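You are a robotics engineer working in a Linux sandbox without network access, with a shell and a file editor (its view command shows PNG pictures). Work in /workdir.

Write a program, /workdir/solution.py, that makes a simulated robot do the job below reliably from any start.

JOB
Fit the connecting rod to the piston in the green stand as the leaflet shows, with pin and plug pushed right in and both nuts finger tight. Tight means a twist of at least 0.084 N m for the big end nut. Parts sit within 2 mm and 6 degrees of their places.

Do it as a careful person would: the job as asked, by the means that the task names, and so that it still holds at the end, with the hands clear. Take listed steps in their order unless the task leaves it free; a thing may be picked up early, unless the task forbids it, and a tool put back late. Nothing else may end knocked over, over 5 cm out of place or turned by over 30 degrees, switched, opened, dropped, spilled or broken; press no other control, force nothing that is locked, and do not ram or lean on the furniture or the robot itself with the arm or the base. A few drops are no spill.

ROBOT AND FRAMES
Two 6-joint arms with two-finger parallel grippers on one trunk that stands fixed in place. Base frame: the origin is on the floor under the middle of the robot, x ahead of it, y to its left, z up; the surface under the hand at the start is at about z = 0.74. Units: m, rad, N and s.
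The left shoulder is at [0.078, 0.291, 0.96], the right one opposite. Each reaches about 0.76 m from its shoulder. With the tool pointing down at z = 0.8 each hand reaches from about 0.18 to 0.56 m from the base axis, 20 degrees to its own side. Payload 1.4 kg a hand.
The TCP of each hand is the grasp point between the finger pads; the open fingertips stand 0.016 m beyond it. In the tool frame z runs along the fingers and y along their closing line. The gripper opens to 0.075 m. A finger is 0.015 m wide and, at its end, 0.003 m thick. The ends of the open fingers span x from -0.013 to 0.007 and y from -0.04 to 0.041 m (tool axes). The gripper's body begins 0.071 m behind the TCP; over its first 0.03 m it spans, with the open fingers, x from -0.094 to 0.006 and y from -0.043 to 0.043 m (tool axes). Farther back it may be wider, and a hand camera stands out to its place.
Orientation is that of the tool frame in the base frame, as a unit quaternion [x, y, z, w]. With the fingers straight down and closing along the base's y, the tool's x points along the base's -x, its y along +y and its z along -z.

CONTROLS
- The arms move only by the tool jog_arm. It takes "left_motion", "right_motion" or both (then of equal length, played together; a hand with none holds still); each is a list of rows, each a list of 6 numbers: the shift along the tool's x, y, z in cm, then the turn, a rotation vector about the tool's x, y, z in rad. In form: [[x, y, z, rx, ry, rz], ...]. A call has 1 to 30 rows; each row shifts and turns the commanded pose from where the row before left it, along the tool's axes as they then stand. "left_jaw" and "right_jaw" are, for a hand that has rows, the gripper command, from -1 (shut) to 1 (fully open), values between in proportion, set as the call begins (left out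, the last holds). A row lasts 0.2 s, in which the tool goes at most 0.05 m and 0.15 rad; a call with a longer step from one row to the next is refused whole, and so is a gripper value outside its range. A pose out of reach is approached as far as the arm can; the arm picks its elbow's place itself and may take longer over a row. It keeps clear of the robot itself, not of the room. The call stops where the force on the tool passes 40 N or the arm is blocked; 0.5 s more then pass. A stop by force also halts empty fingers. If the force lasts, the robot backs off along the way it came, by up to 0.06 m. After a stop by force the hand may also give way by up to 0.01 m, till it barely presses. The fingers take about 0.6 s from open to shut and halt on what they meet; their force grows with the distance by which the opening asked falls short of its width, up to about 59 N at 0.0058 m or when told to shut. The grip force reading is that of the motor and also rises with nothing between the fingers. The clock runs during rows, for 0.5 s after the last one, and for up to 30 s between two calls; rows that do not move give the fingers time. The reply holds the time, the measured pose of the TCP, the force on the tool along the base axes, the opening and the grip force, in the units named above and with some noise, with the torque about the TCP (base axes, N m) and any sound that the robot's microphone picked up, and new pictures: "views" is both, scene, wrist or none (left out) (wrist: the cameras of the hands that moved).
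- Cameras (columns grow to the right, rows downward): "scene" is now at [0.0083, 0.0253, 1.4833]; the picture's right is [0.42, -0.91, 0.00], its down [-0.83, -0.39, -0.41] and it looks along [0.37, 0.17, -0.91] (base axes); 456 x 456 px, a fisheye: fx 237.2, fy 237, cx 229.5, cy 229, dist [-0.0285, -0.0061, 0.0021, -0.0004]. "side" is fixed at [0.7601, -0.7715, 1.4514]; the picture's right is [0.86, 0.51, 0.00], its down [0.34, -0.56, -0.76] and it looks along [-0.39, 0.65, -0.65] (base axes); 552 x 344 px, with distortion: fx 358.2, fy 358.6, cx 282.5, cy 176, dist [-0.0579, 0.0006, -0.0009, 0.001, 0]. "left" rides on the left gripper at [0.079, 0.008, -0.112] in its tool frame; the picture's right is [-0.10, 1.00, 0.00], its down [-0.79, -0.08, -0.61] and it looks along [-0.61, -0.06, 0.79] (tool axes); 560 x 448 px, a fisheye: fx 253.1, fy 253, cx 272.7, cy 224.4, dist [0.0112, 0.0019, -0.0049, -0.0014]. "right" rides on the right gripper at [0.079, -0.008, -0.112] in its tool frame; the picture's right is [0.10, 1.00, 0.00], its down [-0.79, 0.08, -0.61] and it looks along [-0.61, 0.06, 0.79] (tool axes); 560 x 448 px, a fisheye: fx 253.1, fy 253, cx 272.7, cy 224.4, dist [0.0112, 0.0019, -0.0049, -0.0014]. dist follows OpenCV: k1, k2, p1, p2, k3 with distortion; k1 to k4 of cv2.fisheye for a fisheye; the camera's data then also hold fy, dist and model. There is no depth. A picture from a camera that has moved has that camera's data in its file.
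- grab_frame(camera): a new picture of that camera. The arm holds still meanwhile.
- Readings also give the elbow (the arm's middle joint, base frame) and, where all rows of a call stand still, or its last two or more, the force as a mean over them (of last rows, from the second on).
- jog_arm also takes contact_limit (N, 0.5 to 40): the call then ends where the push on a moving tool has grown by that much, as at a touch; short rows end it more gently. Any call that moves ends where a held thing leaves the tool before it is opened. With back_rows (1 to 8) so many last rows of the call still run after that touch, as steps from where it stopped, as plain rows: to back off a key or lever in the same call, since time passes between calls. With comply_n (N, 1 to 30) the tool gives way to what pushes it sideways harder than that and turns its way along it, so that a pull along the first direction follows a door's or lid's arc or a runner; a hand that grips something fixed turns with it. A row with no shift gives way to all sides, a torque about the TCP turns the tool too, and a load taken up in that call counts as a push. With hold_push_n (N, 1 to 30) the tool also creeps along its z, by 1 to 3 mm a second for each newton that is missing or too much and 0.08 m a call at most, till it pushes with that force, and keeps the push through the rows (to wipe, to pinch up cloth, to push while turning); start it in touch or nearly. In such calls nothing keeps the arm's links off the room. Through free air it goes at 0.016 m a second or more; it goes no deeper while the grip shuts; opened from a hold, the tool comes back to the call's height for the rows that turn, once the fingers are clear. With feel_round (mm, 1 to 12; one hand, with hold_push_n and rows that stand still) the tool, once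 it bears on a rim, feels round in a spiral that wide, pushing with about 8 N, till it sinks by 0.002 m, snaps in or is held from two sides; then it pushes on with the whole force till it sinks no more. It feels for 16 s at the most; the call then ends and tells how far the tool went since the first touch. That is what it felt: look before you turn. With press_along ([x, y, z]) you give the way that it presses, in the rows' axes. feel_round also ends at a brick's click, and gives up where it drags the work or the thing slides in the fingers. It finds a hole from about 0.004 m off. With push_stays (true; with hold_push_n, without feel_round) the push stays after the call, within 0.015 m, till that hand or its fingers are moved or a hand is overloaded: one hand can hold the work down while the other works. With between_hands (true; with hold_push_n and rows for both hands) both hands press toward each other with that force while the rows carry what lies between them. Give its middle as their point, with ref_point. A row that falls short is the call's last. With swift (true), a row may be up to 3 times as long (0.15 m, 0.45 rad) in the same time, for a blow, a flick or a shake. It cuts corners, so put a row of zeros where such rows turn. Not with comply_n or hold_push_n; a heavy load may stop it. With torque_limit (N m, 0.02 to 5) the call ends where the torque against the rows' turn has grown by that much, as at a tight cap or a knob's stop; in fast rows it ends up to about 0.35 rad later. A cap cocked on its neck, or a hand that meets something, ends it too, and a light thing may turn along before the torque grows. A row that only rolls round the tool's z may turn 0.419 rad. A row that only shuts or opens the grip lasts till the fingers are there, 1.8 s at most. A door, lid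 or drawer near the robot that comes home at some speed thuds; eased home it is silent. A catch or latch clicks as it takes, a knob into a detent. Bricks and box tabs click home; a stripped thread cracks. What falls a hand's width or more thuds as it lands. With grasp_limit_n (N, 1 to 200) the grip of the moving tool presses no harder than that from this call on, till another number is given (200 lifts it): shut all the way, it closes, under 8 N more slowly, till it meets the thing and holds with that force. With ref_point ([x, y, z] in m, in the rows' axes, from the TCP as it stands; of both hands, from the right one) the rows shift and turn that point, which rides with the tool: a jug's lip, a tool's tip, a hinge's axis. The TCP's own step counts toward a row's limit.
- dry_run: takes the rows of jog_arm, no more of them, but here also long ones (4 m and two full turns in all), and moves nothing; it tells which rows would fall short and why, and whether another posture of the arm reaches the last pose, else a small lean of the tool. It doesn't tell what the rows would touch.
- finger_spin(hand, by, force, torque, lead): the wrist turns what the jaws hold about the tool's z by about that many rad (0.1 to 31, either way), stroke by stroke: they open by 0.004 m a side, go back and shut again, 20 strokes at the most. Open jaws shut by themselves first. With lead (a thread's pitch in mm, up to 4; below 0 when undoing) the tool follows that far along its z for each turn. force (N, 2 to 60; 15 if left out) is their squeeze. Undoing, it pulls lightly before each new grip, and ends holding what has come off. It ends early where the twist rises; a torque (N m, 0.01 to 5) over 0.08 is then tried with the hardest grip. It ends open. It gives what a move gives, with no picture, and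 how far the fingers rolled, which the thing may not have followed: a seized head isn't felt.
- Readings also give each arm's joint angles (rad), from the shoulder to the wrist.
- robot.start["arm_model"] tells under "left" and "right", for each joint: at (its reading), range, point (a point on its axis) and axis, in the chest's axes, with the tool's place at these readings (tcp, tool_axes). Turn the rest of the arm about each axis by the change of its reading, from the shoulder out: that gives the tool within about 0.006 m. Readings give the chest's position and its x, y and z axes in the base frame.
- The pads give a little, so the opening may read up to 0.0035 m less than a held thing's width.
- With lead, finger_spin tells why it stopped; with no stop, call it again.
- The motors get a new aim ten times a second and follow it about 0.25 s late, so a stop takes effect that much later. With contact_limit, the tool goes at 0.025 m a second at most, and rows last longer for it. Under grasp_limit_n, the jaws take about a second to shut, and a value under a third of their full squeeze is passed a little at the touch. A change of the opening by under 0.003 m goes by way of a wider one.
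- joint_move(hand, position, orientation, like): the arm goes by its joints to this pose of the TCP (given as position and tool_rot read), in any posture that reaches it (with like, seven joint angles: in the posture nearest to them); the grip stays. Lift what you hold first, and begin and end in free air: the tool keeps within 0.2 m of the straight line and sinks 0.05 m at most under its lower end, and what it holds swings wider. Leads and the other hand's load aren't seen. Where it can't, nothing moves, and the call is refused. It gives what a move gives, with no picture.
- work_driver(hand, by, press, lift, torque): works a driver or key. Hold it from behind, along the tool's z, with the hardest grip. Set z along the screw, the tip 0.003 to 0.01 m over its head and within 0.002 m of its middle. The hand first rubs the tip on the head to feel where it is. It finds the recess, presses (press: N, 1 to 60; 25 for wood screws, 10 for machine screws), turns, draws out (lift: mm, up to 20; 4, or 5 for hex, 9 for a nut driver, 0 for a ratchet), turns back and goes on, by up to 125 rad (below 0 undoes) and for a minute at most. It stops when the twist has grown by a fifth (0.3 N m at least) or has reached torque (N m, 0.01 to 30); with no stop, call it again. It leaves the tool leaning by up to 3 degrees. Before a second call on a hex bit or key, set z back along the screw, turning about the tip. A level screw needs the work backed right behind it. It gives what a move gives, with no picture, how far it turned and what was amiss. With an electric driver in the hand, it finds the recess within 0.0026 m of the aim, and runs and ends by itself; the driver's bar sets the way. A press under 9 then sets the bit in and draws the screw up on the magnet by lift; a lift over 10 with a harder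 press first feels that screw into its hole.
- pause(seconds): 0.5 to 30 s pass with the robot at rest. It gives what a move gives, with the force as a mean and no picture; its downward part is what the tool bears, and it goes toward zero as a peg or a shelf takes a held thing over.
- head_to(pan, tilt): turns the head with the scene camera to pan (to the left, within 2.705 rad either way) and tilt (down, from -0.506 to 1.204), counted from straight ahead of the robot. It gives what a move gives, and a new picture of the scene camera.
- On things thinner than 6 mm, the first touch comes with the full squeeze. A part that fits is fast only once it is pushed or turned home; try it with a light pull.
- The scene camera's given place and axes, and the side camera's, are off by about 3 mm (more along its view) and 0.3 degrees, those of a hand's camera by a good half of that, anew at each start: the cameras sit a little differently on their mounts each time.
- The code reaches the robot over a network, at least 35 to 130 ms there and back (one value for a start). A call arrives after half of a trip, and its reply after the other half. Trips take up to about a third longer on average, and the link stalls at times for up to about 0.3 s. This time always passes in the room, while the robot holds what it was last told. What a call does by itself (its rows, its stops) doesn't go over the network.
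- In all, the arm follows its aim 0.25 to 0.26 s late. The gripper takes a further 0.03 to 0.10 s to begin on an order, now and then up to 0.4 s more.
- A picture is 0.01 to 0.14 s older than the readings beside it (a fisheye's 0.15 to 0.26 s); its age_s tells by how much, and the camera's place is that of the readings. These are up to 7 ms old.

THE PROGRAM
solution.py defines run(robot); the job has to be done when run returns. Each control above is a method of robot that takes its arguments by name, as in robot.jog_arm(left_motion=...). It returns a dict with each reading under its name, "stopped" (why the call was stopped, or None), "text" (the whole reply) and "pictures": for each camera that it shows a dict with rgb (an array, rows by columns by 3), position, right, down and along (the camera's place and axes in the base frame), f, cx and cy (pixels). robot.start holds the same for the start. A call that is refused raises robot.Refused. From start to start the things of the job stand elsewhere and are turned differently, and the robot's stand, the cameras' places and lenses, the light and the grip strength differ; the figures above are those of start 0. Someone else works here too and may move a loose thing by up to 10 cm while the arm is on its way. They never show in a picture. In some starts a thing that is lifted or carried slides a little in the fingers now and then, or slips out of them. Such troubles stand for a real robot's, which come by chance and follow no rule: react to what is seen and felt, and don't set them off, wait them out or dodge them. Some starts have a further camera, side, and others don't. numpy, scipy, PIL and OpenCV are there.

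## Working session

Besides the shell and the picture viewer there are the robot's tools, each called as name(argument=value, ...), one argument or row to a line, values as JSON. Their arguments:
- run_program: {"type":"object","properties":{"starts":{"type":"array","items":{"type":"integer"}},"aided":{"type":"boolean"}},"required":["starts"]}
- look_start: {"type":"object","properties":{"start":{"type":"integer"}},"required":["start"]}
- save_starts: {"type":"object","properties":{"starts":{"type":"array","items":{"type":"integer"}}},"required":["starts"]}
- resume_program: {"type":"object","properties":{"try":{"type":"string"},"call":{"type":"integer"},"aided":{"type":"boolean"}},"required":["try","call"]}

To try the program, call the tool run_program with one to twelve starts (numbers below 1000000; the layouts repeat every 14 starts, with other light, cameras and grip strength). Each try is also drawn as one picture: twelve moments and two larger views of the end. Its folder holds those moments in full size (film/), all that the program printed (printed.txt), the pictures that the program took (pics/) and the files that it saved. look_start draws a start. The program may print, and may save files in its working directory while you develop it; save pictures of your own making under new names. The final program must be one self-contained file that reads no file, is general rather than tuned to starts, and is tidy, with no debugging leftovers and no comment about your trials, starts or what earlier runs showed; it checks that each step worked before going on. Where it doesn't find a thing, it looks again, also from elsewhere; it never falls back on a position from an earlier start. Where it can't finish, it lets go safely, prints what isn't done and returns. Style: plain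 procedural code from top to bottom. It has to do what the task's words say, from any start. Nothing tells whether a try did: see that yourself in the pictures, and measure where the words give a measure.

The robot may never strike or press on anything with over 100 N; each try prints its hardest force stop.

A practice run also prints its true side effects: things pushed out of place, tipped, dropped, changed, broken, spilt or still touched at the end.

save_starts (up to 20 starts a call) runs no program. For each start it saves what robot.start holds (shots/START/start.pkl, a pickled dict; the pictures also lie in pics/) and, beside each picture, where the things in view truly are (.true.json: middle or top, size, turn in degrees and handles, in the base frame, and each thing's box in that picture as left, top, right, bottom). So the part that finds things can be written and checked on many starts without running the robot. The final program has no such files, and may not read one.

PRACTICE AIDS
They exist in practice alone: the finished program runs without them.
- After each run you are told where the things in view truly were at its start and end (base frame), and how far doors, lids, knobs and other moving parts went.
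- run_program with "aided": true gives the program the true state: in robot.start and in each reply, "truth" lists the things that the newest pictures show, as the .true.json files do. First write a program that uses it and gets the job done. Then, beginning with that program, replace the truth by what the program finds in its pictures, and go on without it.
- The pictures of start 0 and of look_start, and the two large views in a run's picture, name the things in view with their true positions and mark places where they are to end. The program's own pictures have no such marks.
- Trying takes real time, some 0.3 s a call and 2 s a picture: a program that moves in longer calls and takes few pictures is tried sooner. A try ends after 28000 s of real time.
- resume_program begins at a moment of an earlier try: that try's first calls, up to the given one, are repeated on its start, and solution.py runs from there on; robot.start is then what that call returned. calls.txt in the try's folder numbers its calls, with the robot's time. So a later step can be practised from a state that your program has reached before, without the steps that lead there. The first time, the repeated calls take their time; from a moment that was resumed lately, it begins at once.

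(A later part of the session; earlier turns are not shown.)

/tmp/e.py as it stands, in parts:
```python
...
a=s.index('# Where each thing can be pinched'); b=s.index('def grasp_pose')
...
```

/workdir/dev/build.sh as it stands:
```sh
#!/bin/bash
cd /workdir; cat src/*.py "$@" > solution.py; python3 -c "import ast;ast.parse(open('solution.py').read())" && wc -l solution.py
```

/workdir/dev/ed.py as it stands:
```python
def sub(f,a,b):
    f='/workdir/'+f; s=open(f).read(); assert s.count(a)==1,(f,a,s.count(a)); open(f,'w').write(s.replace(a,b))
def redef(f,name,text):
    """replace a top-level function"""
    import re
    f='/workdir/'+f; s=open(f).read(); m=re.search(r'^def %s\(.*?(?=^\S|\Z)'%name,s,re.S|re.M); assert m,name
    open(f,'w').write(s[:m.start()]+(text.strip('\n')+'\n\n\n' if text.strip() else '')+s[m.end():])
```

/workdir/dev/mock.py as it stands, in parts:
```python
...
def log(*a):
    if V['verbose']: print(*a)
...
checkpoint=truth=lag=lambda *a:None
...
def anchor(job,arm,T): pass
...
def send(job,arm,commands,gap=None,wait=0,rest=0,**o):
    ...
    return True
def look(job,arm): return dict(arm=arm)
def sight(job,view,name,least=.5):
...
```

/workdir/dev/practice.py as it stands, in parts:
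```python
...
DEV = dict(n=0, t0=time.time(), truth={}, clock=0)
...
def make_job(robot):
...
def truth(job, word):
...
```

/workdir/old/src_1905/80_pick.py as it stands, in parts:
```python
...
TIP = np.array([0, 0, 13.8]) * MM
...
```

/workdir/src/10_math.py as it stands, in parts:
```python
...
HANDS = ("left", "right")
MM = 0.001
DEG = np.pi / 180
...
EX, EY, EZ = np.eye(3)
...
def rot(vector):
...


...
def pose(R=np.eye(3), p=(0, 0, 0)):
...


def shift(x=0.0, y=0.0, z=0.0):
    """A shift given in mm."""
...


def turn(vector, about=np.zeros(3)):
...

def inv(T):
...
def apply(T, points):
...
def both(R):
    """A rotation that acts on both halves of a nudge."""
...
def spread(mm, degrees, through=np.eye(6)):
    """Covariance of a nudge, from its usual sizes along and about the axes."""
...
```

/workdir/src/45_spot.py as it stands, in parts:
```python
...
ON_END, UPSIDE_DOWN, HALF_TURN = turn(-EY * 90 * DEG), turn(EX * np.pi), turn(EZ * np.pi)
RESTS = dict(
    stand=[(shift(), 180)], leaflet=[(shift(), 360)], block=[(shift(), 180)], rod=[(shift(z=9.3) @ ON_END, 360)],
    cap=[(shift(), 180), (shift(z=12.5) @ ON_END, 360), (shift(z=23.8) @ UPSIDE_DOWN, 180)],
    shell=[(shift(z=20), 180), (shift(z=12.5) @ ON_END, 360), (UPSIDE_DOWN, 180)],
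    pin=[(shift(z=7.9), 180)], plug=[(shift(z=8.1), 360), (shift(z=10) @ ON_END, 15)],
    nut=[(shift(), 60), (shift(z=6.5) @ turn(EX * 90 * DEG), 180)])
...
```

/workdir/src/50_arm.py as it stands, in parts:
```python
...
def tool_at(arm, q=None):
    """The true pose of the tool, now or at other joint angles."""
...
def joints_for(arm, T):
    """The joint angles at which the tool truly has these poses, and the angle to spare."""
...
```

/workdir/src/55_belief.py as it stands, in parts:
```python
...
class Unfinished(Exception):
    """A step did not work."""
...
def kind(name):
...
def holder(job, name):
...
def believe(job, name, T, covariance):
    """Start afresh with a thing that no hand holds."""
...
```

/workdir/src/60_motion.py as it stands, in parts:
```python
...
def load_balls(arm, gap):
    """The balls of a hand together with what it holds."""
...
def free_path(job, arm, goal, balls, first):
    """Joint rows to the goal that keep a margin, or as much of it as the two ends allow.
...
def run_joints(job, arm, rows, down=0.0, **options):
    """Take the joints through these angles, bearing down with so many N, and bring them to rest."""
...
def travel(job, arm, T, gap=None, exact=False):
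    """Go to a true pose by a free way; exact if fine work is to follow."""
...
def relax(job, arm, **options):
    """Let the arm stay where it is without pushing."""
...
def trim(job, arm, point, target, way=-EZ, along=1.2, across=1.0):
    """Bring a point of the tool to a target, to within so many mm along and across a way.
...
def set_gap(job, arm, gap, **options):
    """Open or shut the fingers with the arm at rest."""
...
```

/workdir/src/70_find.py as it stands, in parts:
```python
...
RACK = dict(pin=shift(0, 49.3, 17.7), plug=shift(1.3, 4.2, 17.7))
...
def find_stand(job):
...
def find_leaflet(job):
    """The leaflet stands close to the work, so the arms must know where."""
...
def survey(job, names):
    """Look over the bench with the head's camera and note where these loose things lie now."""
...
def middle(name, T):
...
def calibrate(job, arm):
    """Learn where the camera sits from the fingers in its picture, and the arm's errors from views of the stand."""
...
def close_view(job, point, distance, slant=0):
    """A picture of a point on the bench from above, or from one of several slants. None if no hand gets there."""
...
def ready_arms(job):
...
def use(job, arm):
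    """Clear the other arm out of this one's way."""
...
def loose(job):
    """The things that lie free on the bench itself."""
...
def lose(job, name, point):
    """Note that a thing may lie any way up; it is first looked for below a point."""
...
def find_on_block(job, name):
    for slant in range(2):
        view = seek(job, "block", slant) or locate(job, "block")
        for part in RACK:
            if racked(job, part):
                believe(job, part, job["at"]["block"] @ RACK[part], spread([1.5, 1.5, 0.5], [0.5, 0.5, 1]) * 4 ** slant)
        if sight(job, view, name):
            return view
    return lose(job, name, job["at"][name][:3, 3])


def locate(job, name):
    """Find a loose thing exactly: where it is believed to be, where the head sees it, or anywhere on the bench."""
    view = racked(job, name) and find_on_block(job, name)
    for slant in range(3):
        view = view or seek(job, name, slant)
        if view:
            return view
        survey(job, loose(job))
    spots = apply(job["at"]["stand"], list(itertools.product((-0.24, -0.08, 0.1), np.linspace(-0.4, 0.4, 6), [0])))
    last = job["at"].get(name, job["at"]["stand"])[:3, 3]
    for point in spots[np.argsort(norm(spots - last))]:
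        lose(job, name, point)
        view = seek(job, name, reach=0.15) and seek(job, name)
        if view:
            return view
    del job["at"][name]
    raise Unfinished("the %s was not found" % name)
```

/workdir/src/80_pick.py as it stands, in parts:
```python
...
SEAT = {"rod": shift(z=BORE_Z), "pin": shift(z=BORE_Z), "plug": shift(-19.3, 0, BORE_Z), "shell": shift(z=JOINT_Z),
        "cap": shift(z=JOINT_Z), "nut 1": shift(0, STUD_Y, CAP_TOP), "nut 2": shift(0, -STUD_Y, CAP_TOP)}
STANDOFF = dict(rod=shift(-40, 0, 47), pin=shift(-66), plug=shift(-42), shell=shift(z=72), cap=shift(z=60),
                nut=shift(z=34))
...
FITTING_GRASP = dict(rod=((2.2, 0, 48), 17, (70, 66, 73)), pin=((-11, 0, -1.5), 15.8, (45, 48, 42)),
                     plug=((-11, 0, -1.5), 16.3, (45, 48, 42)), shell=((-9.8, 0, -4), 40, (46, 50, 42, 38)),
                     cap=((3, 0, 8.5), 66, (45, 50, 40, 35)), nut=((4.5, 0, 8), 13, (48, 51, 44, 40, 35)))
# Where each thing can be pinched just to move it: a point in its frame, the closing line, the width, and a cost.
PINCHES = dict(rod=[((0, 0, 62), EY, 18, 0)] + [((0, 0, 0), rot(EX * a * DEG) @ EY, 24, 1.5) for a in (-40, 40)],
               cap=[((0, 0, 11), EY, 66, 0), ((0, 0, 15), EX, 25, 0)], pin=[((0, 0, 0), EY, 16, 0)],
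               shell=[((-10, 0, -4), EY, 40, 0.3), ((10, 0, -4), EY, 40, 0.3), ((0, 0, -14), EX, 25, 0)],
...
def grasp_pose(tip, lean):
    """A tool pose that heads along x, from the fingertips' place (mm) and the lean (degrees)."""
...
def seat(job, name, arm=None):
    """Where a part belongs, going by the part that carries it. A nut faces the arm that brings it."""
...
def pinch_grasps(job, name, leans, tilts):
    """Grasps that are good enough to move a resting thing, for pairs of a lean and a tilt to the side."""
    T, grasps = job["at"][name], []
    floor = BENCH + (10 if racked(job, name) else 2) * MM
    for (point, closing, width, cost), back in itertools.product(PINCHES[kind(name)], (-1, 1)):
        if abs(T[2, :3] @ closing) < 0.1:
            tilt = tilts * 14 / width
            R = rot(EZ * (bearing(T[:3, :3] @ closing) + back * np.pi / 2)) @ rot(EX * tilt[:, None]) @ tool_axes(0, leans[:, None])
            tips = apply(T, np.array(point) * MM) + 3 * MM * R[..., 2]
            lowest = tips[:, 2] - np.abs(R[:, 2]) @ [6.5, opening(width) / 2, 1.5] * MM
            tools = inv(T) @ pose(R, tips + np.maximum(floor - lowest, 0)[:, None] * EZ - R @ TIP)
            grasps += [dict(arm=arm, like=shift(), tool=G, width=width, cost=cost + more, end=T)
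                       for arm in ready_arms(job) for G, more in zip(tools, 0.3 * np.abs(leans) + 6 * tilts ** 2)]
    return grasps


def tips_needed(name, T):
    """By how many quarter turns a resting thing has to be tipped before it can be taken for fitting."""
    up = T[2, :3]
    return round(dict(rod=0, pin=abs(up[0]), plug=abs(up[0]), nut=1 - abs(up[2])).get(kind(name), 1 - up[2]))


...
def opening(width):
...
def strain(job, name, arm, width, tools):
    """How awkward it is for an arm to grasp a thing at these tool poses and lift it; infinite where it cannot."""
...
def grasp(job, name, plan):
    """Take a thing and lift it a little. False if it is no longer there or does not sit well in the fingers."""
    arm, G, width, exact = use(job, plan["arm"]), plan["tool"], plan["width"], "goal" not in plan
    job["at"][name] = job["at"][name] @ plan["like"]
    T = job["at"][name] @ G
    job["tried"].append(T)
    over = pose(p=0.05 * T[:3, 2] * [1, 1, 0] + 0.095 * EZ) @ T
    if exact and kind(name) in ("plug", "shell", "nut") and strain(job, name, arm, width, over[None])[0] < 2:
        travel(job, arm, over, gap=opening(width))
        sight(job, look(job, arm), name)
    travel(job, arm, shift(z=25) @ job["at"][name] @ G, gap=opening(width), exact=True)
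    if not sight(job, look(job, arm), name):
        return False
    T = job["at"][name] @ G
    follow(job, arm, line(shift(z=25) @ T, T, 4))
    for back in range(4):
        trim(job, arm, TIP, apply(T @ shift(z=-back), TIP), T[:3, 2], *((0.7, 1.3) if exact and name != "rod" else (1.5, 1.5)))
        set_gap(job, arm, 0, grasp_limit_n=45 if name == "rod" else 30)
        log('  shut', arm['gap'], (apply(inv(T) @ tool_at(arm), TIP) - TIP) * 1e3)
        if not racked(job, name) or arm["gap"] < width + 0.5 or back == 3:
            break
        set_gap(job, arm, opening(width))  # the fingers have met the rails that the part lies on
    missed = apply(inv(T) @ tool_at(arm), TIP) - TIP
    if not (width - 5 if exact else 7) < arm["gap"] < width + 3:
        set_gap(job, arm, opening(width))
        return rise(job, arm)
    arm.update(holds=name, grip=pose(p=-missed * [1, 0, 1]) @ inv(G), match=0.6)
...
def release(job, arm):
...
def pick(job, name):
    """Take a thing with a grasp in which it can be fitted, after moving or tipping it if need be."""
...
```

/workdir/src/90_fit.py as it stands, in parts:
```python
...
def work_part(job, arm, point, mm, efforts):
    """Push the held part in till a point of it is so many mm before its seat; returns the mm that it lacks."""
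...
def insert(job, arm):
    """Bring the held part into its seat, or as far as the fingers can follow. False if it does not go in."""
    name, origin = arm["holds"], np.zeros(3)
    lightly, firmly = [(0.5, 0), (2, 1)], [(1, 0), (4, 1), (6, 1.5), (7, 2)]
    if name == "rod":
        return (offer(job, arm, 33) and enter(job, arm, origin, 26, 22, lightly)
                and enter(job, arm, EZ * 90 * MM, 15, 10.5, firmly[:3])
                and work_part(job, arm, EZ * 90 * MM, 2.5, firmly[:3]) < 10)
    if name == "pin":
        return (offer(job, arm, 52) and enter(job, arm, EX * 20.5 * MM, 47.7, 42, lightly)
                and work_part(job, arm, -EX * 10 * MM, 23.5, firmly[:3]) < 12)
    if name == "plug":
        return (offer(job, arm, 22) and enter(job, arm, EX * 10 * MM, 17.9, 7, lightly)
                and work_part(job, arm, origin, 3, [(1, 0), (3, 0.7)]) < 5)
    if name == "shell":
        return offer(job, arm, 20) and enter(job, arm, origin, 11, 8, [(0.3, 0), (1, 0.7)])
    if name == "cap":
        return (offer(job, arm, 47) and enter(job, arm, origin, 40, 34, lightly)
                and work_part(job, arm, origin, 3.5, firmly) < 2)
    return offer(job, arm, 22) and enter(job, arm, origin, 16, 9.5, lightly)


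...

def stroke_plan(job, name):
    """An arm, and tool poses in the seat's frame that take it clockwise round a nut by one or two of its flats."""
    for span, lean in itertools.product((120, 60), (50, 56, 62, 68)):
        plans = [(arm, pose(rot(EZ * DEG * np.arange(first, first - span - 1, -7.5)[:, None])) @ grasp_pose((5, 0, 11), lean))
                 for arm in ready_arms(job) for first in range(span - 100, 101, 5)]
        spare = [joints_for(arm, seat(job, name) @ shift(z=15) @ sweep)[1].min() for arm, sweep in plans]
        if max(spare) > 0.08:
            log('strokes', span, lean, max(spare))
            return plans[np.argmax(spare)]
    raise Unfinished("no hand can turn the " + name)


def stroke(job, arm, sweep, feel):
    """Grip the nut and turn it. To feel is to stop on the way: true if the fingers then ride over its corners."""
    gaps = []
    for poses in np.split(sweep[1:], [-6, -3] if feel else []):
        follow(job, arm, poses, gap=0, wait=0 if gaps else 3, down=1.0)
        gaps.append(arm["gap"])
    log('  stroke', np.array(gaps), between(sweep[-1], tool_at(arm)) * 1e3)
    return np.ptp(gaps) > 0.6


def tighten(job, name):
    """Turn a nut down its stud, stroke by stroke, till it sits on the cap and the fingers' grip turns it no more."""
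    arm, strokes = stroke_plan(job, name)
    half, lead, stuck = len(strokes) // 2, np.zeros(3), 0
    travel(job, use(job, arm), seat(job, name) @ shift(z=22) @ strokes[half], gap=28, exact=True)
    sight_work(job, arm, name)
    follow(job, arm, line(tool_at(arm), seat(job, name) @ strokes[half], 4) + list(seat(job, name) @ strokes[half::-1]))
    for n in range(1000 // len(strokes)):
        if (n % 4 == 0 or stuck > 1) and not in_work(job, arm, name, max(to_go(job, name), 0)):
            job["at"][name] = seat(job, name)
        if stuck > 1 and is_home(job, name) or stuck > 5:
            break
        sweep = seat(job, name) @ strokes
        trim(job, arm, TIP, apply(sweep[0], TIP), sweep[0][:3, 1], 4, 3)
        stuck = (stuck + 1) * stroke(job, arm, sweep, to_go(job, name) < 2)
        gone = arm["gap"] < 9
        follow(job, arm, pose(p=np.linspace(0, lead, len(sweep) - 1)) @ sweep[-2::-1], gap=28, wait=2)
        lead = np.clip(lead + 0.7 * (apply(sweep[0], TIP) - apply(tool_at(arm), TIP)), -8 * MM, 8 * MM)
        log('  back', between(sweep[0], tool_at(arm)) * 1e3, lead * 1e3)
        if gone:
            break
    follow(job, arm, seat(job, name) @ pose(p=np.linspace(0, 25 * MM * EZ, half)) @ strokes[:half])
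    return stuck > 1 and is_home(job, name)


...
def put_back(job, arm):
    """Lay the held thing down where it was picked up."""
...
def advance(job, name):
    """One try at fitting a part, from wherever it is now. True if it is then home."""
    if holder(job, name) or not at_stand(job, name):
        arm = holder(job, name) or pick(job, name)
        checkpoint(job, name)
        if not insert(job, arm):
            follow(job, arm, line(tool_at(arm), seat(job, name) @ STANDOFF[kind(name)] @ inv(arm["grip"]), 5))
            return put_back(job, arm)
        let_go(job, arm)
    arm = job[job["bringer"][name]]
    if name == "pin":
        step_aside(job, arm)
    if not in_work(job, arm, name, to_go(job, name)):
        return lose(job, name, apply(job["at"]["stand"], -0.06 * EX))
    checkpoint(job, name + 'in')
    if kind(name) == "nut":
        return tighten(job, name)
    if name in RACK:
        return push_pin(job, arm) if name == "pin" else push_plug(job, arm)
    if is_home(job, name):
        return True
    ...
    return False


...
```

```bash
cd /workdir; cp -r src old/src_029; python3 - <<'E'
exec(open('dev/ed.py').read())
# plug
sub('src/80_pick.py','plug=((-11, 0, -1.5), 16.3','plug=((-9.3, 0, -2.2), 16.3')
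sub('src/90_fit.py','work_part(job, arm, origin, 3, [(1, 0), (3, 0.7)]) < 5','work_part(job, arm, origin, 4.5, [(1, 0), (3, 0.7)]) < 4')
sub('src/90_fit.py','lightly, firmly = [(0.5, 0), (2, 1)], [(1, 0), (4, 1), (6, 1.5), (7, 2)]','lightly, firmly = [(0.5, 0), (1.5, 0), (2.5, 0), (2, 1)], [(1, 0), (2.5, 0), (4, 1), (6, 1.5)]')
s=open('src/90_fit.py').read().replace('firmly[:3]','firmly').replace('work_part(job, arm, origin, 3.5, firmly)','work_part(job, arm, origin, 3.5, firmly + [(7, 2)])'); open('src/90_fit.py','w').write(s)
sub('src/45_spot.py','''    stand=[(shift(), 180)], leaflet=[(shift(), 360)], block=[(shift(), 180)], rod=[(shift(z=9.3) @ ON_END, 360)],
''','''    stand=[(shift(), 180)], leaflet=[(shift(), 360)], block=[(shift(), 180)],
    rod=[(shift(z=9.3) @ ON_END, 360), (shift(z=12.1) @ turn(EX * 77 * DEG), 360)],
''')
sub('src/45_spot.py','plug=[(shift(z=8.1), 360)','plug=[(shift(z=7) @ turn(EY * 17 * DEG), 360)')
sub('src/80_pick.py','[((0, 0, 0), rot(EX * a * DEG) @ EY, 24, 1.5) for a in (-40, 40)],','[((0, 0, 62), EX, 10, 0)] + [((0, y, 118.15), EZ, 55.7, 1) for y in (-27, 27)],')
sub('src/80_pick.py','rod=[((0, 0, 62), EY, 18, 0)] + [((0, 0, 62), EX, 10, 0)] +','rod=[((0, 0, 62), EY, 18, 0), ((0, 0, 62), EX, 10, 0)] +')
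sub('src/80_pick.py','pin=[((0, 0, 0), EY, 16, 0)],','pin=[((0, 0, 0), EY, 16, 0), ((0, 0, 0), EX, 41, 0.3)],')
sub('src/80_pick.py','abs(T[2, :3] @ closing) < 0.1','abs(T[2, :3] @ closing) < 0.25')
sub('src/80_pick.py','dict(rod=0, pin','dict(rod=1 - abs(up[0]), pin')
sub('src/70_find.py','''                believe(job, part, job["at"]["block"] @ RACK[part], spread([1.5, 1.5, 0.5], [0.5, 0.5, 1]) * 4 ** slant)
''','''                T = job["at"]["block"] @ RACK[part]
                believe(job, part, T, spread([3.5, 1.5, 0.5], [0.5, 0.5, 1], both(T[:3, :3])) * 4 ** slant)
''')
sub('src/80_pick.py','''    over = pose(p=0.05 * T[:3, 2] * [1, 1, 0] + 0.095 * EZ) @ T
    if exact and kind(name) in ("plug", "shell", "nut") and strain(job, name, arm, width, over[None])[0] < 2:
        travel(job, arm, over, gap=opening(width))
        sight(job, look(job, arm), name)
''','''    overs = pose(p=np.outer([0.05, 0.03, 0, -0.02], T[:3, 2] * [1, 1, 0]) + np.outer([0.095, 0.085, 0.08, 0.07], EZ)) @ T
    for over in overs[strain(job, name, arm, width, overs) < np.inf][:exact and name not in ("rod", "cap")]:
        travel(job, arm, over, gap=opening(width))
        sight(job, look(job, arm), name)
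''')
sub('src/80_pick.py','''        trim(job, arm, TIP, apply(T @ shift(z=-back), TIP), T[:3, 2], *((0.7, 1.3) if exact and name != "rod" else (1.5, 1.5)))
        set_gap(job, arm, 0, grasp_limit_n=45 if name == "rod" else 30)
''','''        aim = (TIP, apply(T @ shift(z=-back), TIP), T[:3, 2], *((0.8, 1.3) if exact and name != "rod" else (1.5, 1.5)))
        trim(job, arm, *aim)
        relax(job, arm)
        trim(job, arm, *aim)
        send(job, arm, [], gap=0, rest=5, grasp_limit_n=45 if name == "rod" else 30)
''')
redef('src/90_fit.py','stroke_plan','''
def stroke_plan(job, name):
    """An arm, and tool poses in the seat's frame that take it clockwise round a nut by one or two of its flats."""
    plans = []
    for arm, span, lean in itertools.product(ready_arms(job), (120, 60), (50, 56, 62, 68)):
        yaws = np.arange(span - 100, 101, 5)[:, None] - np.arange(0, span + 1, 7.5)
        sweeps = pose(rot(EZ * DEG * yaws[..., None])) @ grasp_pose((5, 0, 11), lean)
        spare = joints_for(arm, seat(job, name) @ shift(z=15) @ sweeps)[1].min(1)
        if spare.max() > 0.05:
            plans.append((min(spare.max(), 0.28) + 0.002 * (span - lean), arm, sweeps[spare.argmax()]))
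            log('strokes', arm['hand'], span, lean, spare.max())
    if not plans:
        raise Unfinished("no hand can turn the " + name)
    return max(plans, key=lambda plan: plan[0])[1:]
''')
sub('src/90_fit.py','half, lead, stuck = len(strokes) // 2, np.zeros(3), 0','half, lead, stuck, missed = len(strokes) // 2, np.zeros(3), 0, 0')
sub('src/90_fit.py','''        gone = arm["gap"] < 9
''','''        missed = (missed + 1) * (arm["gap"] < 9)
''')
sub('src/90_fit.py','''        if gone:
            break
''','''        if missed > 1:
            lose(job, name, apply(job["at"]["stand"], -0.06 * EX))
            break
''')
sub('src/90_fit.py','''    arm = job[job["bringer"][name]]
    if name == "pin":''','''    if kind(name) == "nut":
        return tighten(job, name)
    arm = job[job["bringer"][name]]
    if name == "pin":''')
sub('src/90_fit.py','''    checkpoint(job, name + 'in')
    if kind(name) == "nut":
        return tighten(job, name)
''','''    checkpoint(job, name + 'in')
''')
sub('src/90_fit.py','    return np.ptp(gaps) > 0.6','    return np.ptp(gaps) > 0.6 and min(gaps) > 9')
E
cat dev/mock.py; cat dev/lib.py | head -60
```

```text
# kinematic mock: no pictures, perfect arm
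exec(open('/workdir/dev/lib.py').read())
import copy,traceback
V=dict(n=0,rows=0,verbose=False,notes=[])
def log(*a):
    if V['verbose']: print(*a)
    if a[0] in('plan','strokes'): V['notes'].append(' '.join(str(x) for x in a[1:3])+('*' if a[0]=='plan' and a[3] is not None else ''))
checkpoint=truth=lag=lambda *a:None
def command_for(arm,q,way,torque=0.): return q
def anchor(job,arm,T): pass
SAG=SAG*0
def send(job,arm,commands,gap=None,wait=0,rest=0,**o):
    arm['q']=np.array(commands)[-1].copy(); V['n']+=1; V['rows']+=len(commands)+wait+rest+2.5
    if gap is not None: arm['gap']=gap or V.get('width',12)
    return True
def look(job,arm): return dict(arm=arm)
def sight(job,view,name,least=.5):
    if name in SEAT and 'rod' in job['at'] and norm(misfit(job,name))<10 and V.get('turned'): job['at'][name]=seat(job,name)
    return True
def sight_held(*a): return True
def locate(job,name):
    if racked(job,name): return
    T=job['at'][name]; k=kind(name); rest=RESTS[k][tips_needed(name,T)][0]; c=middle(name,T)
    ax=0 if k in('plug','pin') or k=='nut' else 2 if k=='rod' or tips_needed(name,T)==1 else 1
    N=turn(EZ*(bearing(T[:3,ax])-bearing(rest[:3,ax])))@rest; job['at'][name]=pose(p=(c-middle(name,N))*[1,1,0]+EZ*BENCH)@N
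def copper_in_mouth(*a): return True
_grasp=grasp
def grasp(job,name,plan): V['width']=plan['width']-1; return _grasp(job,name,plan)
_stroke=stroke
def stroke(*a): _stroke(*a); V['turned']=True; return True
def layouts():
    J=pickle.load(open('/workdir/dev/layouts.pkl','rb'))
    for s in (12,13): J[s]=copy.deepcopy(J[0])
    for s,job in J.items():
        job.update(fallen=[],tried=[],bringer={},robot=type('R',(),dict(Refused=KeyboardInterrupt))); job['furniture'].append((shift(z=960), ((-200, -450, -185), (178, 450, -95)))); job['cov']=np.eye(2*len(ERROR_MEAN)+60)*1e-6
        for h in HANDS: job[h].update(command=None,friction=np.zeros((2,6)),slack=np.zeros(6),error=ERROR_MEAN+ERROR_SPREAD*np.random.default_rng(int(os.environ.get('SEED',0))).normal(size=36)*('SEED' in os.environ))
        D={}
        for f in glob.glob(f'/workdir/shots/{s}/pics/*.true.json')+glob.glob(f'/workdir/shots/{s+14}/pics/*.true.json'):
            X=json.load(open(f)); X=X if isinstance(X,list) else X.get('things',X)
            for t in X:
                w={'connecting rod':'rod','bearing shell':'shell','rod cap':'cap','big end nut':'nut 1','pin block':'block'}.get(t['name'])
                if w=='nut 1' and w in D and norm(np.subtract(D[w]['centre'],t['centre']))>.01: w='nut 2'
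                if w and 'centre' in t: D[w]=t
        for w,t in D.items():
            N=turn(EZ*(t['yaw']+dict(rod=ROD_YAW).get(w,90))*DEG)@RESTS[kind(w)][0][0]
            if w=='block' and N[:3,0]@job['at']['stand'][:3,0]<0: N=N@HALF_TURN
            N=pose(p=(t['centre']-middle(w,N))*[1,1,0]+EZ*BENCH)@N
            if w=='rod' and s<12 and w in job['at'] and V['verbose']: print(s,between(job['at'][w],N)*1e3)
            job['at'][w]=N
        T=job['at']['block']; job['at']['pin']=T@shift(0,49.6,17.7); job['at']['plug']=T@shift(1.3,4.2,17.7)
    return J
ROD_YAW=90
if sys.argv[0].endswith('mock.py'):
    J=layouts()
    for s in map(int,sys.argv[1:]):
        job=J[s]; t0=time.time(); V.update(n=0,rows=0,notes=[])
        for name in SEAT:
            try: fit_part(job,name)
            except Unfinished as e:
                V['notes'].append('FAIL %s'%e); job['fitted'].append(name); job['at'][name]=seat(job,name)
                for h in HANDS: job[h]['holds']=None
            except Exception: traceback.print_exc(limit=-2); sys.exit()
        print(s,'%.0fs'%(time.time()-t0),V['n'],V['rows']*.2,V['notes'])
import pickle,glob,json,os,sys,time
for f in sorted(glob.glob('/workdir/src/*.py')): exec(compile(open(f).read(),f,'exec'))
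np.set_printoptions(precision=1,suppress=True,linewidth=220)
_s=open('/workdir/dev/vt.py').read(); exec(_s[_s.index('def draw'):_s.index('def bundle')])
```

```bash
cd /workdir; python3 - <<'E'
exec(open('dev/ed.py').read())
sub('src/80_pick.py','''        if abs(T[2, :3] @ closing) < 0.25:
            tilt = tilts * 14 / width
''','''        centre, slope = apply(T, np.array(point) * MM), T[2, :3] @ closing
        if abs(slope) < 0.35 and centre[2] > middle(name, T)[2] - 8 * MM:
            tilt = tilts * 14 / width - back * slope
''')
sub('src/80_pick.py','tips = apply(T, np.array(point) * MM) + 3 * MM * R[..., 2]','tips = centre + 3 * MM * R[..., 2]')
redef('src/70_find.py','seek','''
def seek(job, name, slant=0):
    """Look for a thing about where it is believed to be, first widely if it has fallen. Returns the view of it."""
    for reach in [0.16] * (name in job["fallen"]) + [0.16 if name in ("rod", "block") else 0.07]:
        distance = 0.14 + 0.45 * reach + 0.02 * slant
        view = name in job["at"] and close_view(job, middle(name, job["at"][name]), distance, slant)
        if not (view and recognise(job, view, name, reach)):
            return None
    return view
''')
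sub('src/70_find.py','view = seek(job, name, reach=0.15) and seek(job, name)','view = seek(job, name)')
E
cat > dev/x6.py <<'E'
class Skip(Exception): pass
_lose = lose
def lose(job, name, point):
    DEV['lost'] = DEV.get('lost', 0) + 1
    if DEV['lost'] > 3: raise Skip('not found')
    return _lose(job, name, point)
def drop(job, arm, rng):
    name = arm['holds']
    goal = joints_for(arm, (job['at']['stand'] @ SEAT[name] if kind(name) != 'nut' else pose(seat(job, name)[:3, :3], (job['at']['stand'] @ SEAT[name])[:3, 3])) @ STANDOFF[kind(name)] @ inv(arm['grip']))[0]
    rows = free_path(job, arm, goal, load_balls(arm, arm['gap']), 0)
    k = int(rng.uniform(0.05, 0.8) * len(rows))
    if k: run_joints(job, arm, rows[:k])
    grip = arm['grip']; arm['holds'] = None
    run_joints(job, arm, rows[k:k + 2], gap=opening(arm['gap']))
    p = (tool_at(arm) @ grip)[:3, 3]
    _lose(job, name, p)
    log('DROP', name, k, len(rows), p * 1e3)
_seat = seat
def seat(job, name, arm=None):
    return _seat(dict(job, at=dict(job['at'], rod=job['at']['stand'] @ SEAT['rod'])), name, arm)
_recognise = recognise
def recognise(job, view, name, reach):
    r = _recognise(job, view, name, reach)
    log('   ->', r, middle(name, job['at'][name]) * 1e3, job['at'][name][2, :3], truth(job, name))
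    return r
@guarded
def run(robot):
    job = make_job(robot)
    for hand in HANDS: anchor(job, job[hand], job[hand]["read"])
    find_stand(job); find_leaflet(job); survey(job, loose(job))
    for hand in HANDS: calibrate(job, use(job, job[hand]))
    checkpoint(job, 'cal')
    s = int(os.getcwd().split('start')[-1]); rng = np.random.default_rng(s)
    names = ['rod', 'pin', 'plug', 'shell', 'cap', 'nut 1']
    for name in names[s % 6:] + names[:s % 6]:
        try:
            for i in range(3):
                DEV['lost'] = 0
                if time.time() - DEV['t0'] > 1900: return
                try:
                    arm = pick(job, name)
                    log('PICKED', name, i)
                    if i < 2: drop(job, arm, rng)
                    else: put_back(job, arm)
                except Slipped:
                    log('SLIPPED', name); arm = holder(job, name); release(job, arm); _lose(job, name, job['at'][name][:3, 3])
        except (Skip, Unfinished, robot.Refused) as e:
            log('FAILED', name, e, truth(job, name))
            for h in HANDS:
                if job[h]['holds']: release(job, job[h])
E
timeout 500 python3 dev/mock.py 0 3 4 7; dev/build.sh dev/practice.py dev/x6.py
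```

```text
2058 solution.pyTraceback (most recent call last):
  File "/workdir/src/80_pick.py", line 187, in grasp
    send(job, arm, [], gap=0, rest=5, grasp_limit_n=45 if name == "rod" else 30)
    ~~~~^^^^^^^^^^^^^^^^^^^^^^^^^^^^^^^^^^^^^^^^^^^^^^^^^^^^^^^^^^^^^^^^^^^^^^^^
  File "/workdir/dev/mock.py", line 13, in send
    arm['q']=np.array(commands)[-1].copy(); V['n']+=1; V['rows']+=len(commands)+wait+rest+2.5
             ~~~~~~~~~~~~~~~~~~^^^^
IndexError: index -1 is out of bounds for axis 0 with size 0
```

```bash
cd /workdir; python3 - <<'E'
exec(open('dev/ed.py').read())
sub('dev/mock.py',"arm['q']=np.array(commands)[-1].copy();","arm['q']=np.array(commands)[-1].copy() if len(commands) else arm['q'];")
sub('dev/mock.py',"if a[0] in('plan','strokes')","if a[0] in('plan',)")
E
(timeout 500 python3 dev/mock.py 0 3 4 7 &  timeout 500 python3 dev/mock.py 1 2 5 10; wait)
```

```text
0 4s 161 386.3 ['rod right 1.7*', 'rod left 0.4', 'pin right 0.6', 'plug right 0.4', 'shell left 0.4', 'cap left 0.9', 'nut 1 right 0.7', 'nut 2 right 0.6']
3 2s 159 347.70000000000005 ['rod right 3.4*', 'rod right 0.4', 'pin right 0.8', 'plug right 0.5', 'shell right 0.4', 'cap right 0.6', 'nut 1 right 0.6', 'nut 2 right 0.8']
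4 7s 181 394.1 ['rod left 0.9', 'pin left 1.5', 'plug left 1.0', 'shell left 2.2*', 'shell left 0.5', 'cap left 2.2*', 'cap left 0.6', 'nut 1 left 3.2*', 'nut 1 left 0.5', 'nut 2 left 0.8']
7 7s 172 385.0 ['rod left 2.1*', 'rod left 0.5', 'pin left 0.8', 'plug left 0.7', 'shell left 0.4', 'cap left 0.5', 'nut 1 left 0.7', 'nut 2 right 2.3*', 'nut 2 left 0.6']
1 9s 171 411.1 ['rod left 1.9*', 'rod right 0.4', 'pin right 0.7', 'plug right 0.4', 'shell left 2.7', 'cap right 0.7', 'nut 1 right 4.3*', 'nut 1 left 0.5', 'nut 2 right 0.6']
2 8s 174 401.20000000000005 ['rod left 1.9*', 'rod left 0.5', 'pin right 1.1', 'plug right 0.5', 'shell right 1.9*', 'shell left 0.4', 'cap left 1.3', 'nut 1 left 0.7', 'nut 2 right 0.8']
5 4s 164 380.40000000000003 ['rod left 2.0*', 'rod right 0.4', 'pin right 0.6', 'plug right 0.4', 'shell right 0.9', 'cap left 0.7', 'nut 1 right 0.6', 'nut 2 right 0.6']
10 4s 163 356.5 ['rod right 1.3', 'pin right 0.7', 'plug right 0.4', 'shell right 0.6', 'cap left 2.7*', 'cap right 1.0', 'nut 1 right 0.7', 'nut 2 right 0.6']
```

run_program(
  starts=[1,3,8,10],
  aided=true,
)

```text
start 1: the program ran to its end; ended at 1368 s after 573 calls; force stops 0; side effects: cr cap was dropped, not set down; cr rod was dropped, not set down; picture: runs/029_start1/film.png
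truly, at the start (base frame, m): connecting rod middle [0.581, 0.2, 0.749], turned -121.0 degrees; gudgeon pin middle [0.436, -0.129, 0.758], turned -91.0 degrees; pin plug middle [0.437, -0.174, 0.758], turned -91.0 degrees; bearing shell middle [0.626, 0.074, 0.75], turned 19.0 degrees; rod cap middle [0.429, -0.03, 0.752], turned 163.0 degrees; big end nut middle [0.684, -0.016, 0.746], turned 102.0 degrees; big end nut middle [0.504, -0.106, 0.746], turned -47.0 degrees; pin block middle [0.435, -0.179, 0.747], turned -91.0 degrees; engine piston middle [0.57, 0.0, 0.781], turned -90.0 degrees
truly, at the end (base frame, m): connecting rod middle [0.47, 0.039, 0.756], turned 153.0 degrees; gudgeon pin middle [0.442, 0.078, 0.748], turned 113.0 degrees; pin plug middle [0.354, 0.062, 0.748], turned 12.0 degrees; bearing shell middle [0.462, -0.071, 0.752], turned -102.0 degrees; rod cap middle [0.295, -0.254, 0.752], turned 22.0 degrees; big end nut middle [0.684, -0.016, 0.746], turned 102.0 degrees; big end nut middle [0.453, -0.11, 0.756], turned -49.0 degrees; pin block middle [0.436, -0.18, 0.747], turned -92.0 degrees; engine piston middle [0.571, 0.0, 0.781], turned -90.0 degrees

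start 3: the program ran to its end; ended at 919 s after 422 calls; force stops 0; side effects: none; picture: runs/029_start3/film.png
truly, at the start (base frame, m): connecting rod middle [0.7, -0.204, 0.749], turned -167.0 degrees; gudgeon pin middle [0.424, -0.385, 0.758], turned -151.0 degrees; pin plug middle [0.385, -0.408, 0.758], turned -151.0 degrees; bearing shell middle [0.489, -0.236, 0.75], turned 116.0 degrees; rod cap middle [0.523, -0.075, 0.752], turned -8.0 degrees; big end nut middle [0.576, -0.457, 0.746], turned -133.0 degrees; big end nut middle [0.506, -0.475, 0.746], turned 134.0 degrees; pin block middle [0.381, -0.409, 0.747], turned -151.0 degrees; leaflet middle [0.482, -0.719, 0.873], turned -131.0 degrees
truly, at the end (base frame, m): connecting rod middle [0.7, -0.204, 0.749], turned -167.0 degrees; gudgeon pin middle [0.413, -0.312, 0.761], turned -148.0 degrees; pin plug middle [0.472, -0.498, 0.748], turned -111.0 degrees; bearing shell middle [0.414, -0.234, 0.75], turned -153.0 degrees; rod cap middle [0.507, -0.216, 0.752], turned -125.0 degrees; big end nut middle [0.441, -0.073, 0.746], turned -77.0 degrees; big end nut middle [0.442, -0.508, 0.746], turned 23.0 degrees; pin block middle [0.381, -0.409, 0.747], turned -151.0 degrees; leaflet middle [0.482, -0.719, 0.873], turned -131.0 degrees; engine piston middle [0.545, -0.332, 0.781], turned -135.0 degrees

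start 8: the program ran to its end; ended at 1346 s after 562 calls; force stops 0; side effects: none; picture: runs/029_start8/film.png
truly, at the start (base frame, m): connecting rod middle [0.507, 0.19, 0.749], turned -105.0 degrees; gudgeon pin middle [0.447, -0.136, 0.758], turned -128.0 degrees; pin plug middle [0.42, -0.173, 0.758], turned -128.0 degrees; bearing shell middle [0.503, -0.012, 0.75], turned -164.0 degrees; rod cap middle [0.404, -0.006, 0.752], turned -28.0 degrees; big end nut middle [0.568, -0.135, 0.746], turned 93.0 degrees; big end nut middle [0.546, -0.205, 0.746], turned -139.0 degrees; engine piston middle [0.57, 0.0, 0.781], turned -90.0 degrees; pin block middle [0.417, -0.175, 0.747], turned -128.0 degrees
truly, at the end (base frame, m): connecting rod middle [0.35, 0.142, 0.749], turned 141.0 degrees; gudgeon pin middle [0.447, -0.135, 0.758], turned -128.0 degrees; pin plug middle [0.569, -0.087, 0.747], turned 83.0 degrees; bearing shell middle [0.293, -0.085, 0.75], turned -42.0 degrees; rod cap middle [0.556, 0.24, 0.752], turned 106.0 degrees; big end nut middle [0.557, -0.122, 0.746], turned 73.0 degrees; big end nut middle [0.546, -0.205, 0.746], turned -139.0 degrees; pin block middle [0.417, -0.176, 0.747], turned -128.0 degrees; engine piston middle [0.57, -0.001, 0.781], turned -90.0 degrees; leaflet middle [0.761, -0.208, 0.873], turned -98.0 degrees

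start 10: the program ran to its end; ended at 1233 s after 516 calls; force stops 0; side effects: none; picture: runs/029_start10/film.png
truly, at the start (base frame, m): connecting rod middle [0.459, 0.091, 0.749], turned -107.0 degrees; gudgeon pin middle [0.407, -0.115, 0.758], turned -79.0 degrees; pin plug middle [0.418, -0.159, 0.758], turned -79.0 degrees; bearing shell middle [0.539, -0.11, 0.75], turned -47.0 degrees; rod cap middle [0.54, 0.319, 0.752], turned -155.0 degrees; big end nut middle [0.62, -0.187, 0.746], turned 132.0 degrees; big end nut middle [0.556, -0.237, 0.746], turned -108.0 degrees; pin block middle [0.417, -0.163, 0.747], turned -79.0 degrees; engine piston middle [0.62, -0.05, 0.781], turned -90.0 degrees
truly, at the end (base frame, m): connecting rod middle [0.409, 0.027, 0.749], turned -137.0 degrees; gudgeon pin middle [0.529, -0.053, 0.748], turned -91.0 degrees; pin plug middle [0.565, -0.041, 0.747], turned -104.0 degrees; bearing shell middle [0.93, 0.092, 0.75], turned 138.0 degrees; rod cap middle [0.397, 0.247, 0.752], turned -27.0 degrees; big end nut middle [0.62, -0.187, 0.746], turned 132.0 degrees; big end nut middle [0.613, -0.382, 0.746], turned 29.0 degrees; engine piston middle [0.62, -0.05, 0.781], turned -90.0 degrees; pin block middle [0.417, -0.164, 0.747], turned -79.0 degrees; leaflet middle [0.814, -0.388, 0.873], turned -77.0 degrees
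```

```bash
cd /workdir; for s in 1 3; do echo == $s; grep -v "fit \[\|mount\|trim \|survey\|grasp \|   ->" runs/029_start$s/log.txt | sed 's/ [0-9]*s\]/]/; s/\(0\.[0-9][0-9]\)[0-9]*/\1/g' | cut -c1-120 | awk '{printf "%s%s", ($3=="recognise"||$3=="shut") ? " |" : "\n", ($3=="recognise") ? $1" r "$NF : ($3=="shut") ? " shut "$4 : $0}'; done
```

```text
== 1

[51 124s] CHECKPOINT cal |[54 r 0.77
[54 132s] plan pin right 0.6 None 0.63 |[61 r 0.92
[61 147s] plan pin right 0.7 None 0.67 | shut 18.4 | shut 14.8
[75 170s] PICKED pin 0
[77 174s] DROP pin 3 8 [490.2 -54.2 799.4] |[79 r 0.74 |[81 r 0.76
[81 183s] plan pin right 3.8 [-0.5 -0.8  0.4  0.4] [] | shut 14.399999999999999 |[99 r 0.54 |[101 r 0.56
[101 234s] plan pin right 0.7 None 0.71 | shut 14.6
[113 260s] PICKED pin 1
[115 265s] DROP pin 3 5 [512.9   2.  787. ] |[119 r 0.53 |[121 r 0.58
[121 284s] plan pin right 0.7 None 0.72 | shut 14.6
[133 311s] PICKED pin 2 |[143 r 0.91
[143 330s] plan plug right 0.4 None 0.42 | shut 18.4 | shut 18.4 | shut 14.399999999999999
[186 385s] PICKED plug 0
[188 388s] DROP plug 1 7 [ 483.7 -104.2  787.5] |[190 r 0.57 |[192 r 0.57
[192 397s] plan plug right 0.4 None 0.35 | shut 14.399999999999999
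[207 420s] PICKED plug 1
[209 424s] DROP plug 7 10 [508.9   0.7 801.5] |[213 r 0.51 |[216 r 0.66
[216 450s] plan plug right 2.8 [ 0.5 -0.8  0.3  0.3] [] | shut 13.4 |[234 r 0.40 |[239 r 0.54 |[241 r 0.64
[241 518s] plan plug left 0.3 None 0.33 | shut 14.399999999999999
[257 548s] PICKED plug 2 |[266 r 0.51
[266 566s] plan shell left 3.7 [-0.4  0.9  0.3  0.3] [] | shut 38.6 |[283 r 0.90
[283 610s] plan shell left 0.4 None 0.43 | shut 38.8
[297 639s] PICKED shell 0
[299 643s] DROP shell 3 11 [ 447.6 -122.5  878. ] |[303 r 0.94 |[305 r 0.92
[305 661s] plan shell left 0.5 None 0.45 | shut 38.8
[317 688s] PICKED shell 1
[319 692s] DROP shell 4 11 [506.8 -89.8 896. ] |[324 r 0.90 |[326 r 0.89
[326 711s] FAILED shell no hand can take the shell from where it lies to its place [([0.45, -0.06, 0.75], -86.0, 90)] |[328 r 0.83
[328 715s] plan cap left 2.1 [-0.8  0.4  0.3  0.4] 2.770737133412782 | shut 18.8 |[348 r 0.85
[348 762s] plan cap right 0.5 None 0.54 | shut 66.0
[361 789s] PICKED cap 0
[363 794s] NOTE jog_arm None heard: thud
[363 794s] DROP cap 9 14 [ 549.5  -19.9 1035.6] |[368 r 0.79 |[370 r 0.75
[370 814s] plan cap right 1.8 [ 0.2 -1.   0.1  0.3] 0.92 | shut 66.0 |[386 r 0.90 |[388 r 0.88
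[388 850s] plan cap left 0.5 None 0.53 | shut 66.0
[402 878s] PICKED cap 1
[404 883s] DROP cap 3 11 [ 452.2 -147.1  856.5] |[408 r 0.78 |[410 r 0.86
[410 902s] plan cap right 1.4 [-0.3  0.9 -0.2  0.3] 0.62 | shut 66.0 |[425 r 0.92 |[427 r 0.90
[427 940s] plan cap left 0.5 None 0.54 | shut 66.0
[439 967s] PICKED cap 2 |[450 r 0.75
[450 992s] plan nut 1 left 0.6 None 0.58 | shut 12.399999999999999
[463 1020s] PICKED nut 1 0
[465 1024s] NOTE jog_arm None heard: thud
[465 1024s] DROP nut 1 4 10 [505.1 -69.8 900.5] |[468 r 0.0 |[475 r 0.0 |[482 r 0.0 |[488 r 0.0 |[492 r 0.0 |[496 r 0.0
[496 1128s] FAILED nut 1 not found [([0.68, -0.01, 0.74], 102.0, 0), ([0.45, -0.11, 0.75], -49.0, 0)] |[500 r 0.66
[500 1140s] plan rod left 1.9 [-0.   1.   0.   0.3] [] | shut 18.2 |[518 r 0.78
[518 1188s] plan rod right 0.4 None 0.39 | shut 18.4
[526 1204s] PICKED rod 0
[528 1208s] DROP rod 1 18 [ 316.2 -143.2  805.7] |[530 r 0.32 |[535 r 0.74 |[537 r 0.70
[537 1240s] plan rod right 1.1 None 1.0959868315890915 | shut 18.4
[545 1256s] PICKED rod 1
[547 1264s] NOTE jog_arm None heard: thud
[547 1264s] DROP rod 12 21 [467.5 -30.3 853.5] |[549 r 0.42 |[554 r 0.40 |[561 r 0.39 |[567 r 0.0 |[570 r 0.36 |[573 r 0.29
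[573 1368s] FAILED rod not found [([0.47, 0.03, 0.75], 153.0, 87)]== 3

[53 109s] CHECKPOINT cal |[55 r 0.88
[55 115s] plan shell right 0.4 None 0.42 | shut 38.8
[68 135s] PICKED shell 0
[70 138s] DROP shell 1 16 [ 509.2 -244.7  839.5] |[72 r 0.94 |[74 r 0.95
[74 147s] plan shell right 0.4 None 0.42 | shut 38.8
[84 165s] PICKED shell 1
[86 169s] DROP shell 3 16 [ 519.1 -281.1  862.8] |[88 r 0.85 |[90 r 0.80
[90 180s] plan shell right 1.2 [-0.5 -0.6  0.6  0.5] 0.61 | shut 24.5 |[106 r 0.95 |[108 r 0.94
[108 222s] plan shell right 0.7 None 0.73 | shut 38.8
[117 242s] NOTE jog_arm stopped in row 11 (right hand): the held thing left the tool; the commanded pose is now the meas
[118 243s] SLIPPED shell |[123 r 0.89
[123 257s] plan cap right 0.6 None 0.58 | shut 66.0
[132 272s] PICKED cap 0
[134 279s] NOTE jog_arm None heard: thud
[134 279s] DROP cap 9 14 [ 555.9 -290.3  923.8] |[140 r 0.82 |[142 r 0.83
[142 302s] plan cap right 0.5 None 0.52 | shut 66.0
[151 320s] NOTE jog_arm stopped in row 11 (right hand): the held thing left the tool; the commanded pose is now the meas
[152 321s] SLIPPED cap |[157 r 0.84 |[159 r 0.86
[159 337s] plan cap right 1.2 None 1.2197593449977366 | shut 66.0
[168 355s] PICKED cap 2 |[178 r 0.83
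[178 374s] plan nut 1 right 0.8 None 0.76 | shut 12.200000000000001
[191 393s] PICKED nut 1 0
[193 397s] NOTE jog_arm None heard: thud
[193 397s] DROP nut 1 7 15 [ 533.7 -444.5  900.4] |[196 r 0.80 |[198 r 0.74
[198 412s] plan nut 1 right 0.7 None 0.74 | shut 12.200000000000001
[208 428s] PICKED nut 1 1
[210 431s] DROP nut 1 1 11 [ 600.1 -472.8  862.6] |[212 r 0.68 |[214 r 0.61
[214 439s] plan nut 1 right 2.0 [-0.8  0.3 -0.4  0.3] 0.81 | shut 12.200000000000001 |[229 r 0.85 |[231 r 0.85
[231 474s] plan nut 1 right 1.4 [-0.6 -0.2  0.8  0.4] 0.53
[232 481s] NOTE jog_arm None the right forearm leant on something, up to 6 N
[233 482s] NOTE joint_move None the right forearm leant on something, up to 5 N
[235 485s] NOTE jog_arm None the right forearm leant on something, up to 22 N
[236 486s] NOTE jog_arm None the right forearm leant on something, up to 5 N
[239 488s] NOTE jog_arm None the right forearm leant on something, up to 6 N | shut 12.200000000000001
[243 496s] NOTE jog_arm None the right forearm leant on something, up to 7 N |[251 r 0.87 |[253 r 0.89
[253 518s] plan nut 1 right 0.5 None 0.54 | shut 12.200000000000001
[265 538s] PICKED nut 1 2 |[274 r 0.31 |[279 r 0.37 |[284 r 0.36 |[289 r 0.32 |[291 r 0.32 |[293 r 0.0
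[293 612s] FAILED rod not found [([0.7, -0.20, 0.74], -167.0, 90)] |[296 r 0.85
[296 622s] plan pin right 0.8 None 0.75 | shut 14.8
[311 643s] PICKED pin 0
[313 647s] DROP pin 2 7 [ 473.3 -318.9  812.2] |[316 r 0.25 |[322 r 0.42 |[329 r 0.43 |[335 r 0.32 |[337 r 0.48 |[339 r 0.55
[339 719s] FAILED pin no hand can take the pin from where it lies to its place [([0.41, -0.31, 0.76], -148.0, 0)] |[342 r 0.83
[342 730s] plan plug right 0.8 None 0.78 | shut 14.5
[353 748s] PICKED plug 0
[355 752s] DROP plug 5 13 [ 465.5 -340.7  853.9] |[358 r 0.0 |[364 r 0.0 |[370 r 0.0 |[375 r 0.0 |[377 r 0.0 |[380 r 0.62 |[383 r 0.80
[383 833s] plan plug right 3.6 [-0.8 -0.4  0.5  0.5] [] |[388 r 0.54 |[391 r 0.76
[391 854s] plan plug right 3.8 [-0.8 -0.2  0.6  0.6] [] | shut 0.0 |[405 r 0.28 |[411 r 0.70 |[413 r 0.27 |[419 r 0.44
[422 919s] FAILED plug not found [([0.47, -0.49, 0.74], -111.0, 90)]
```

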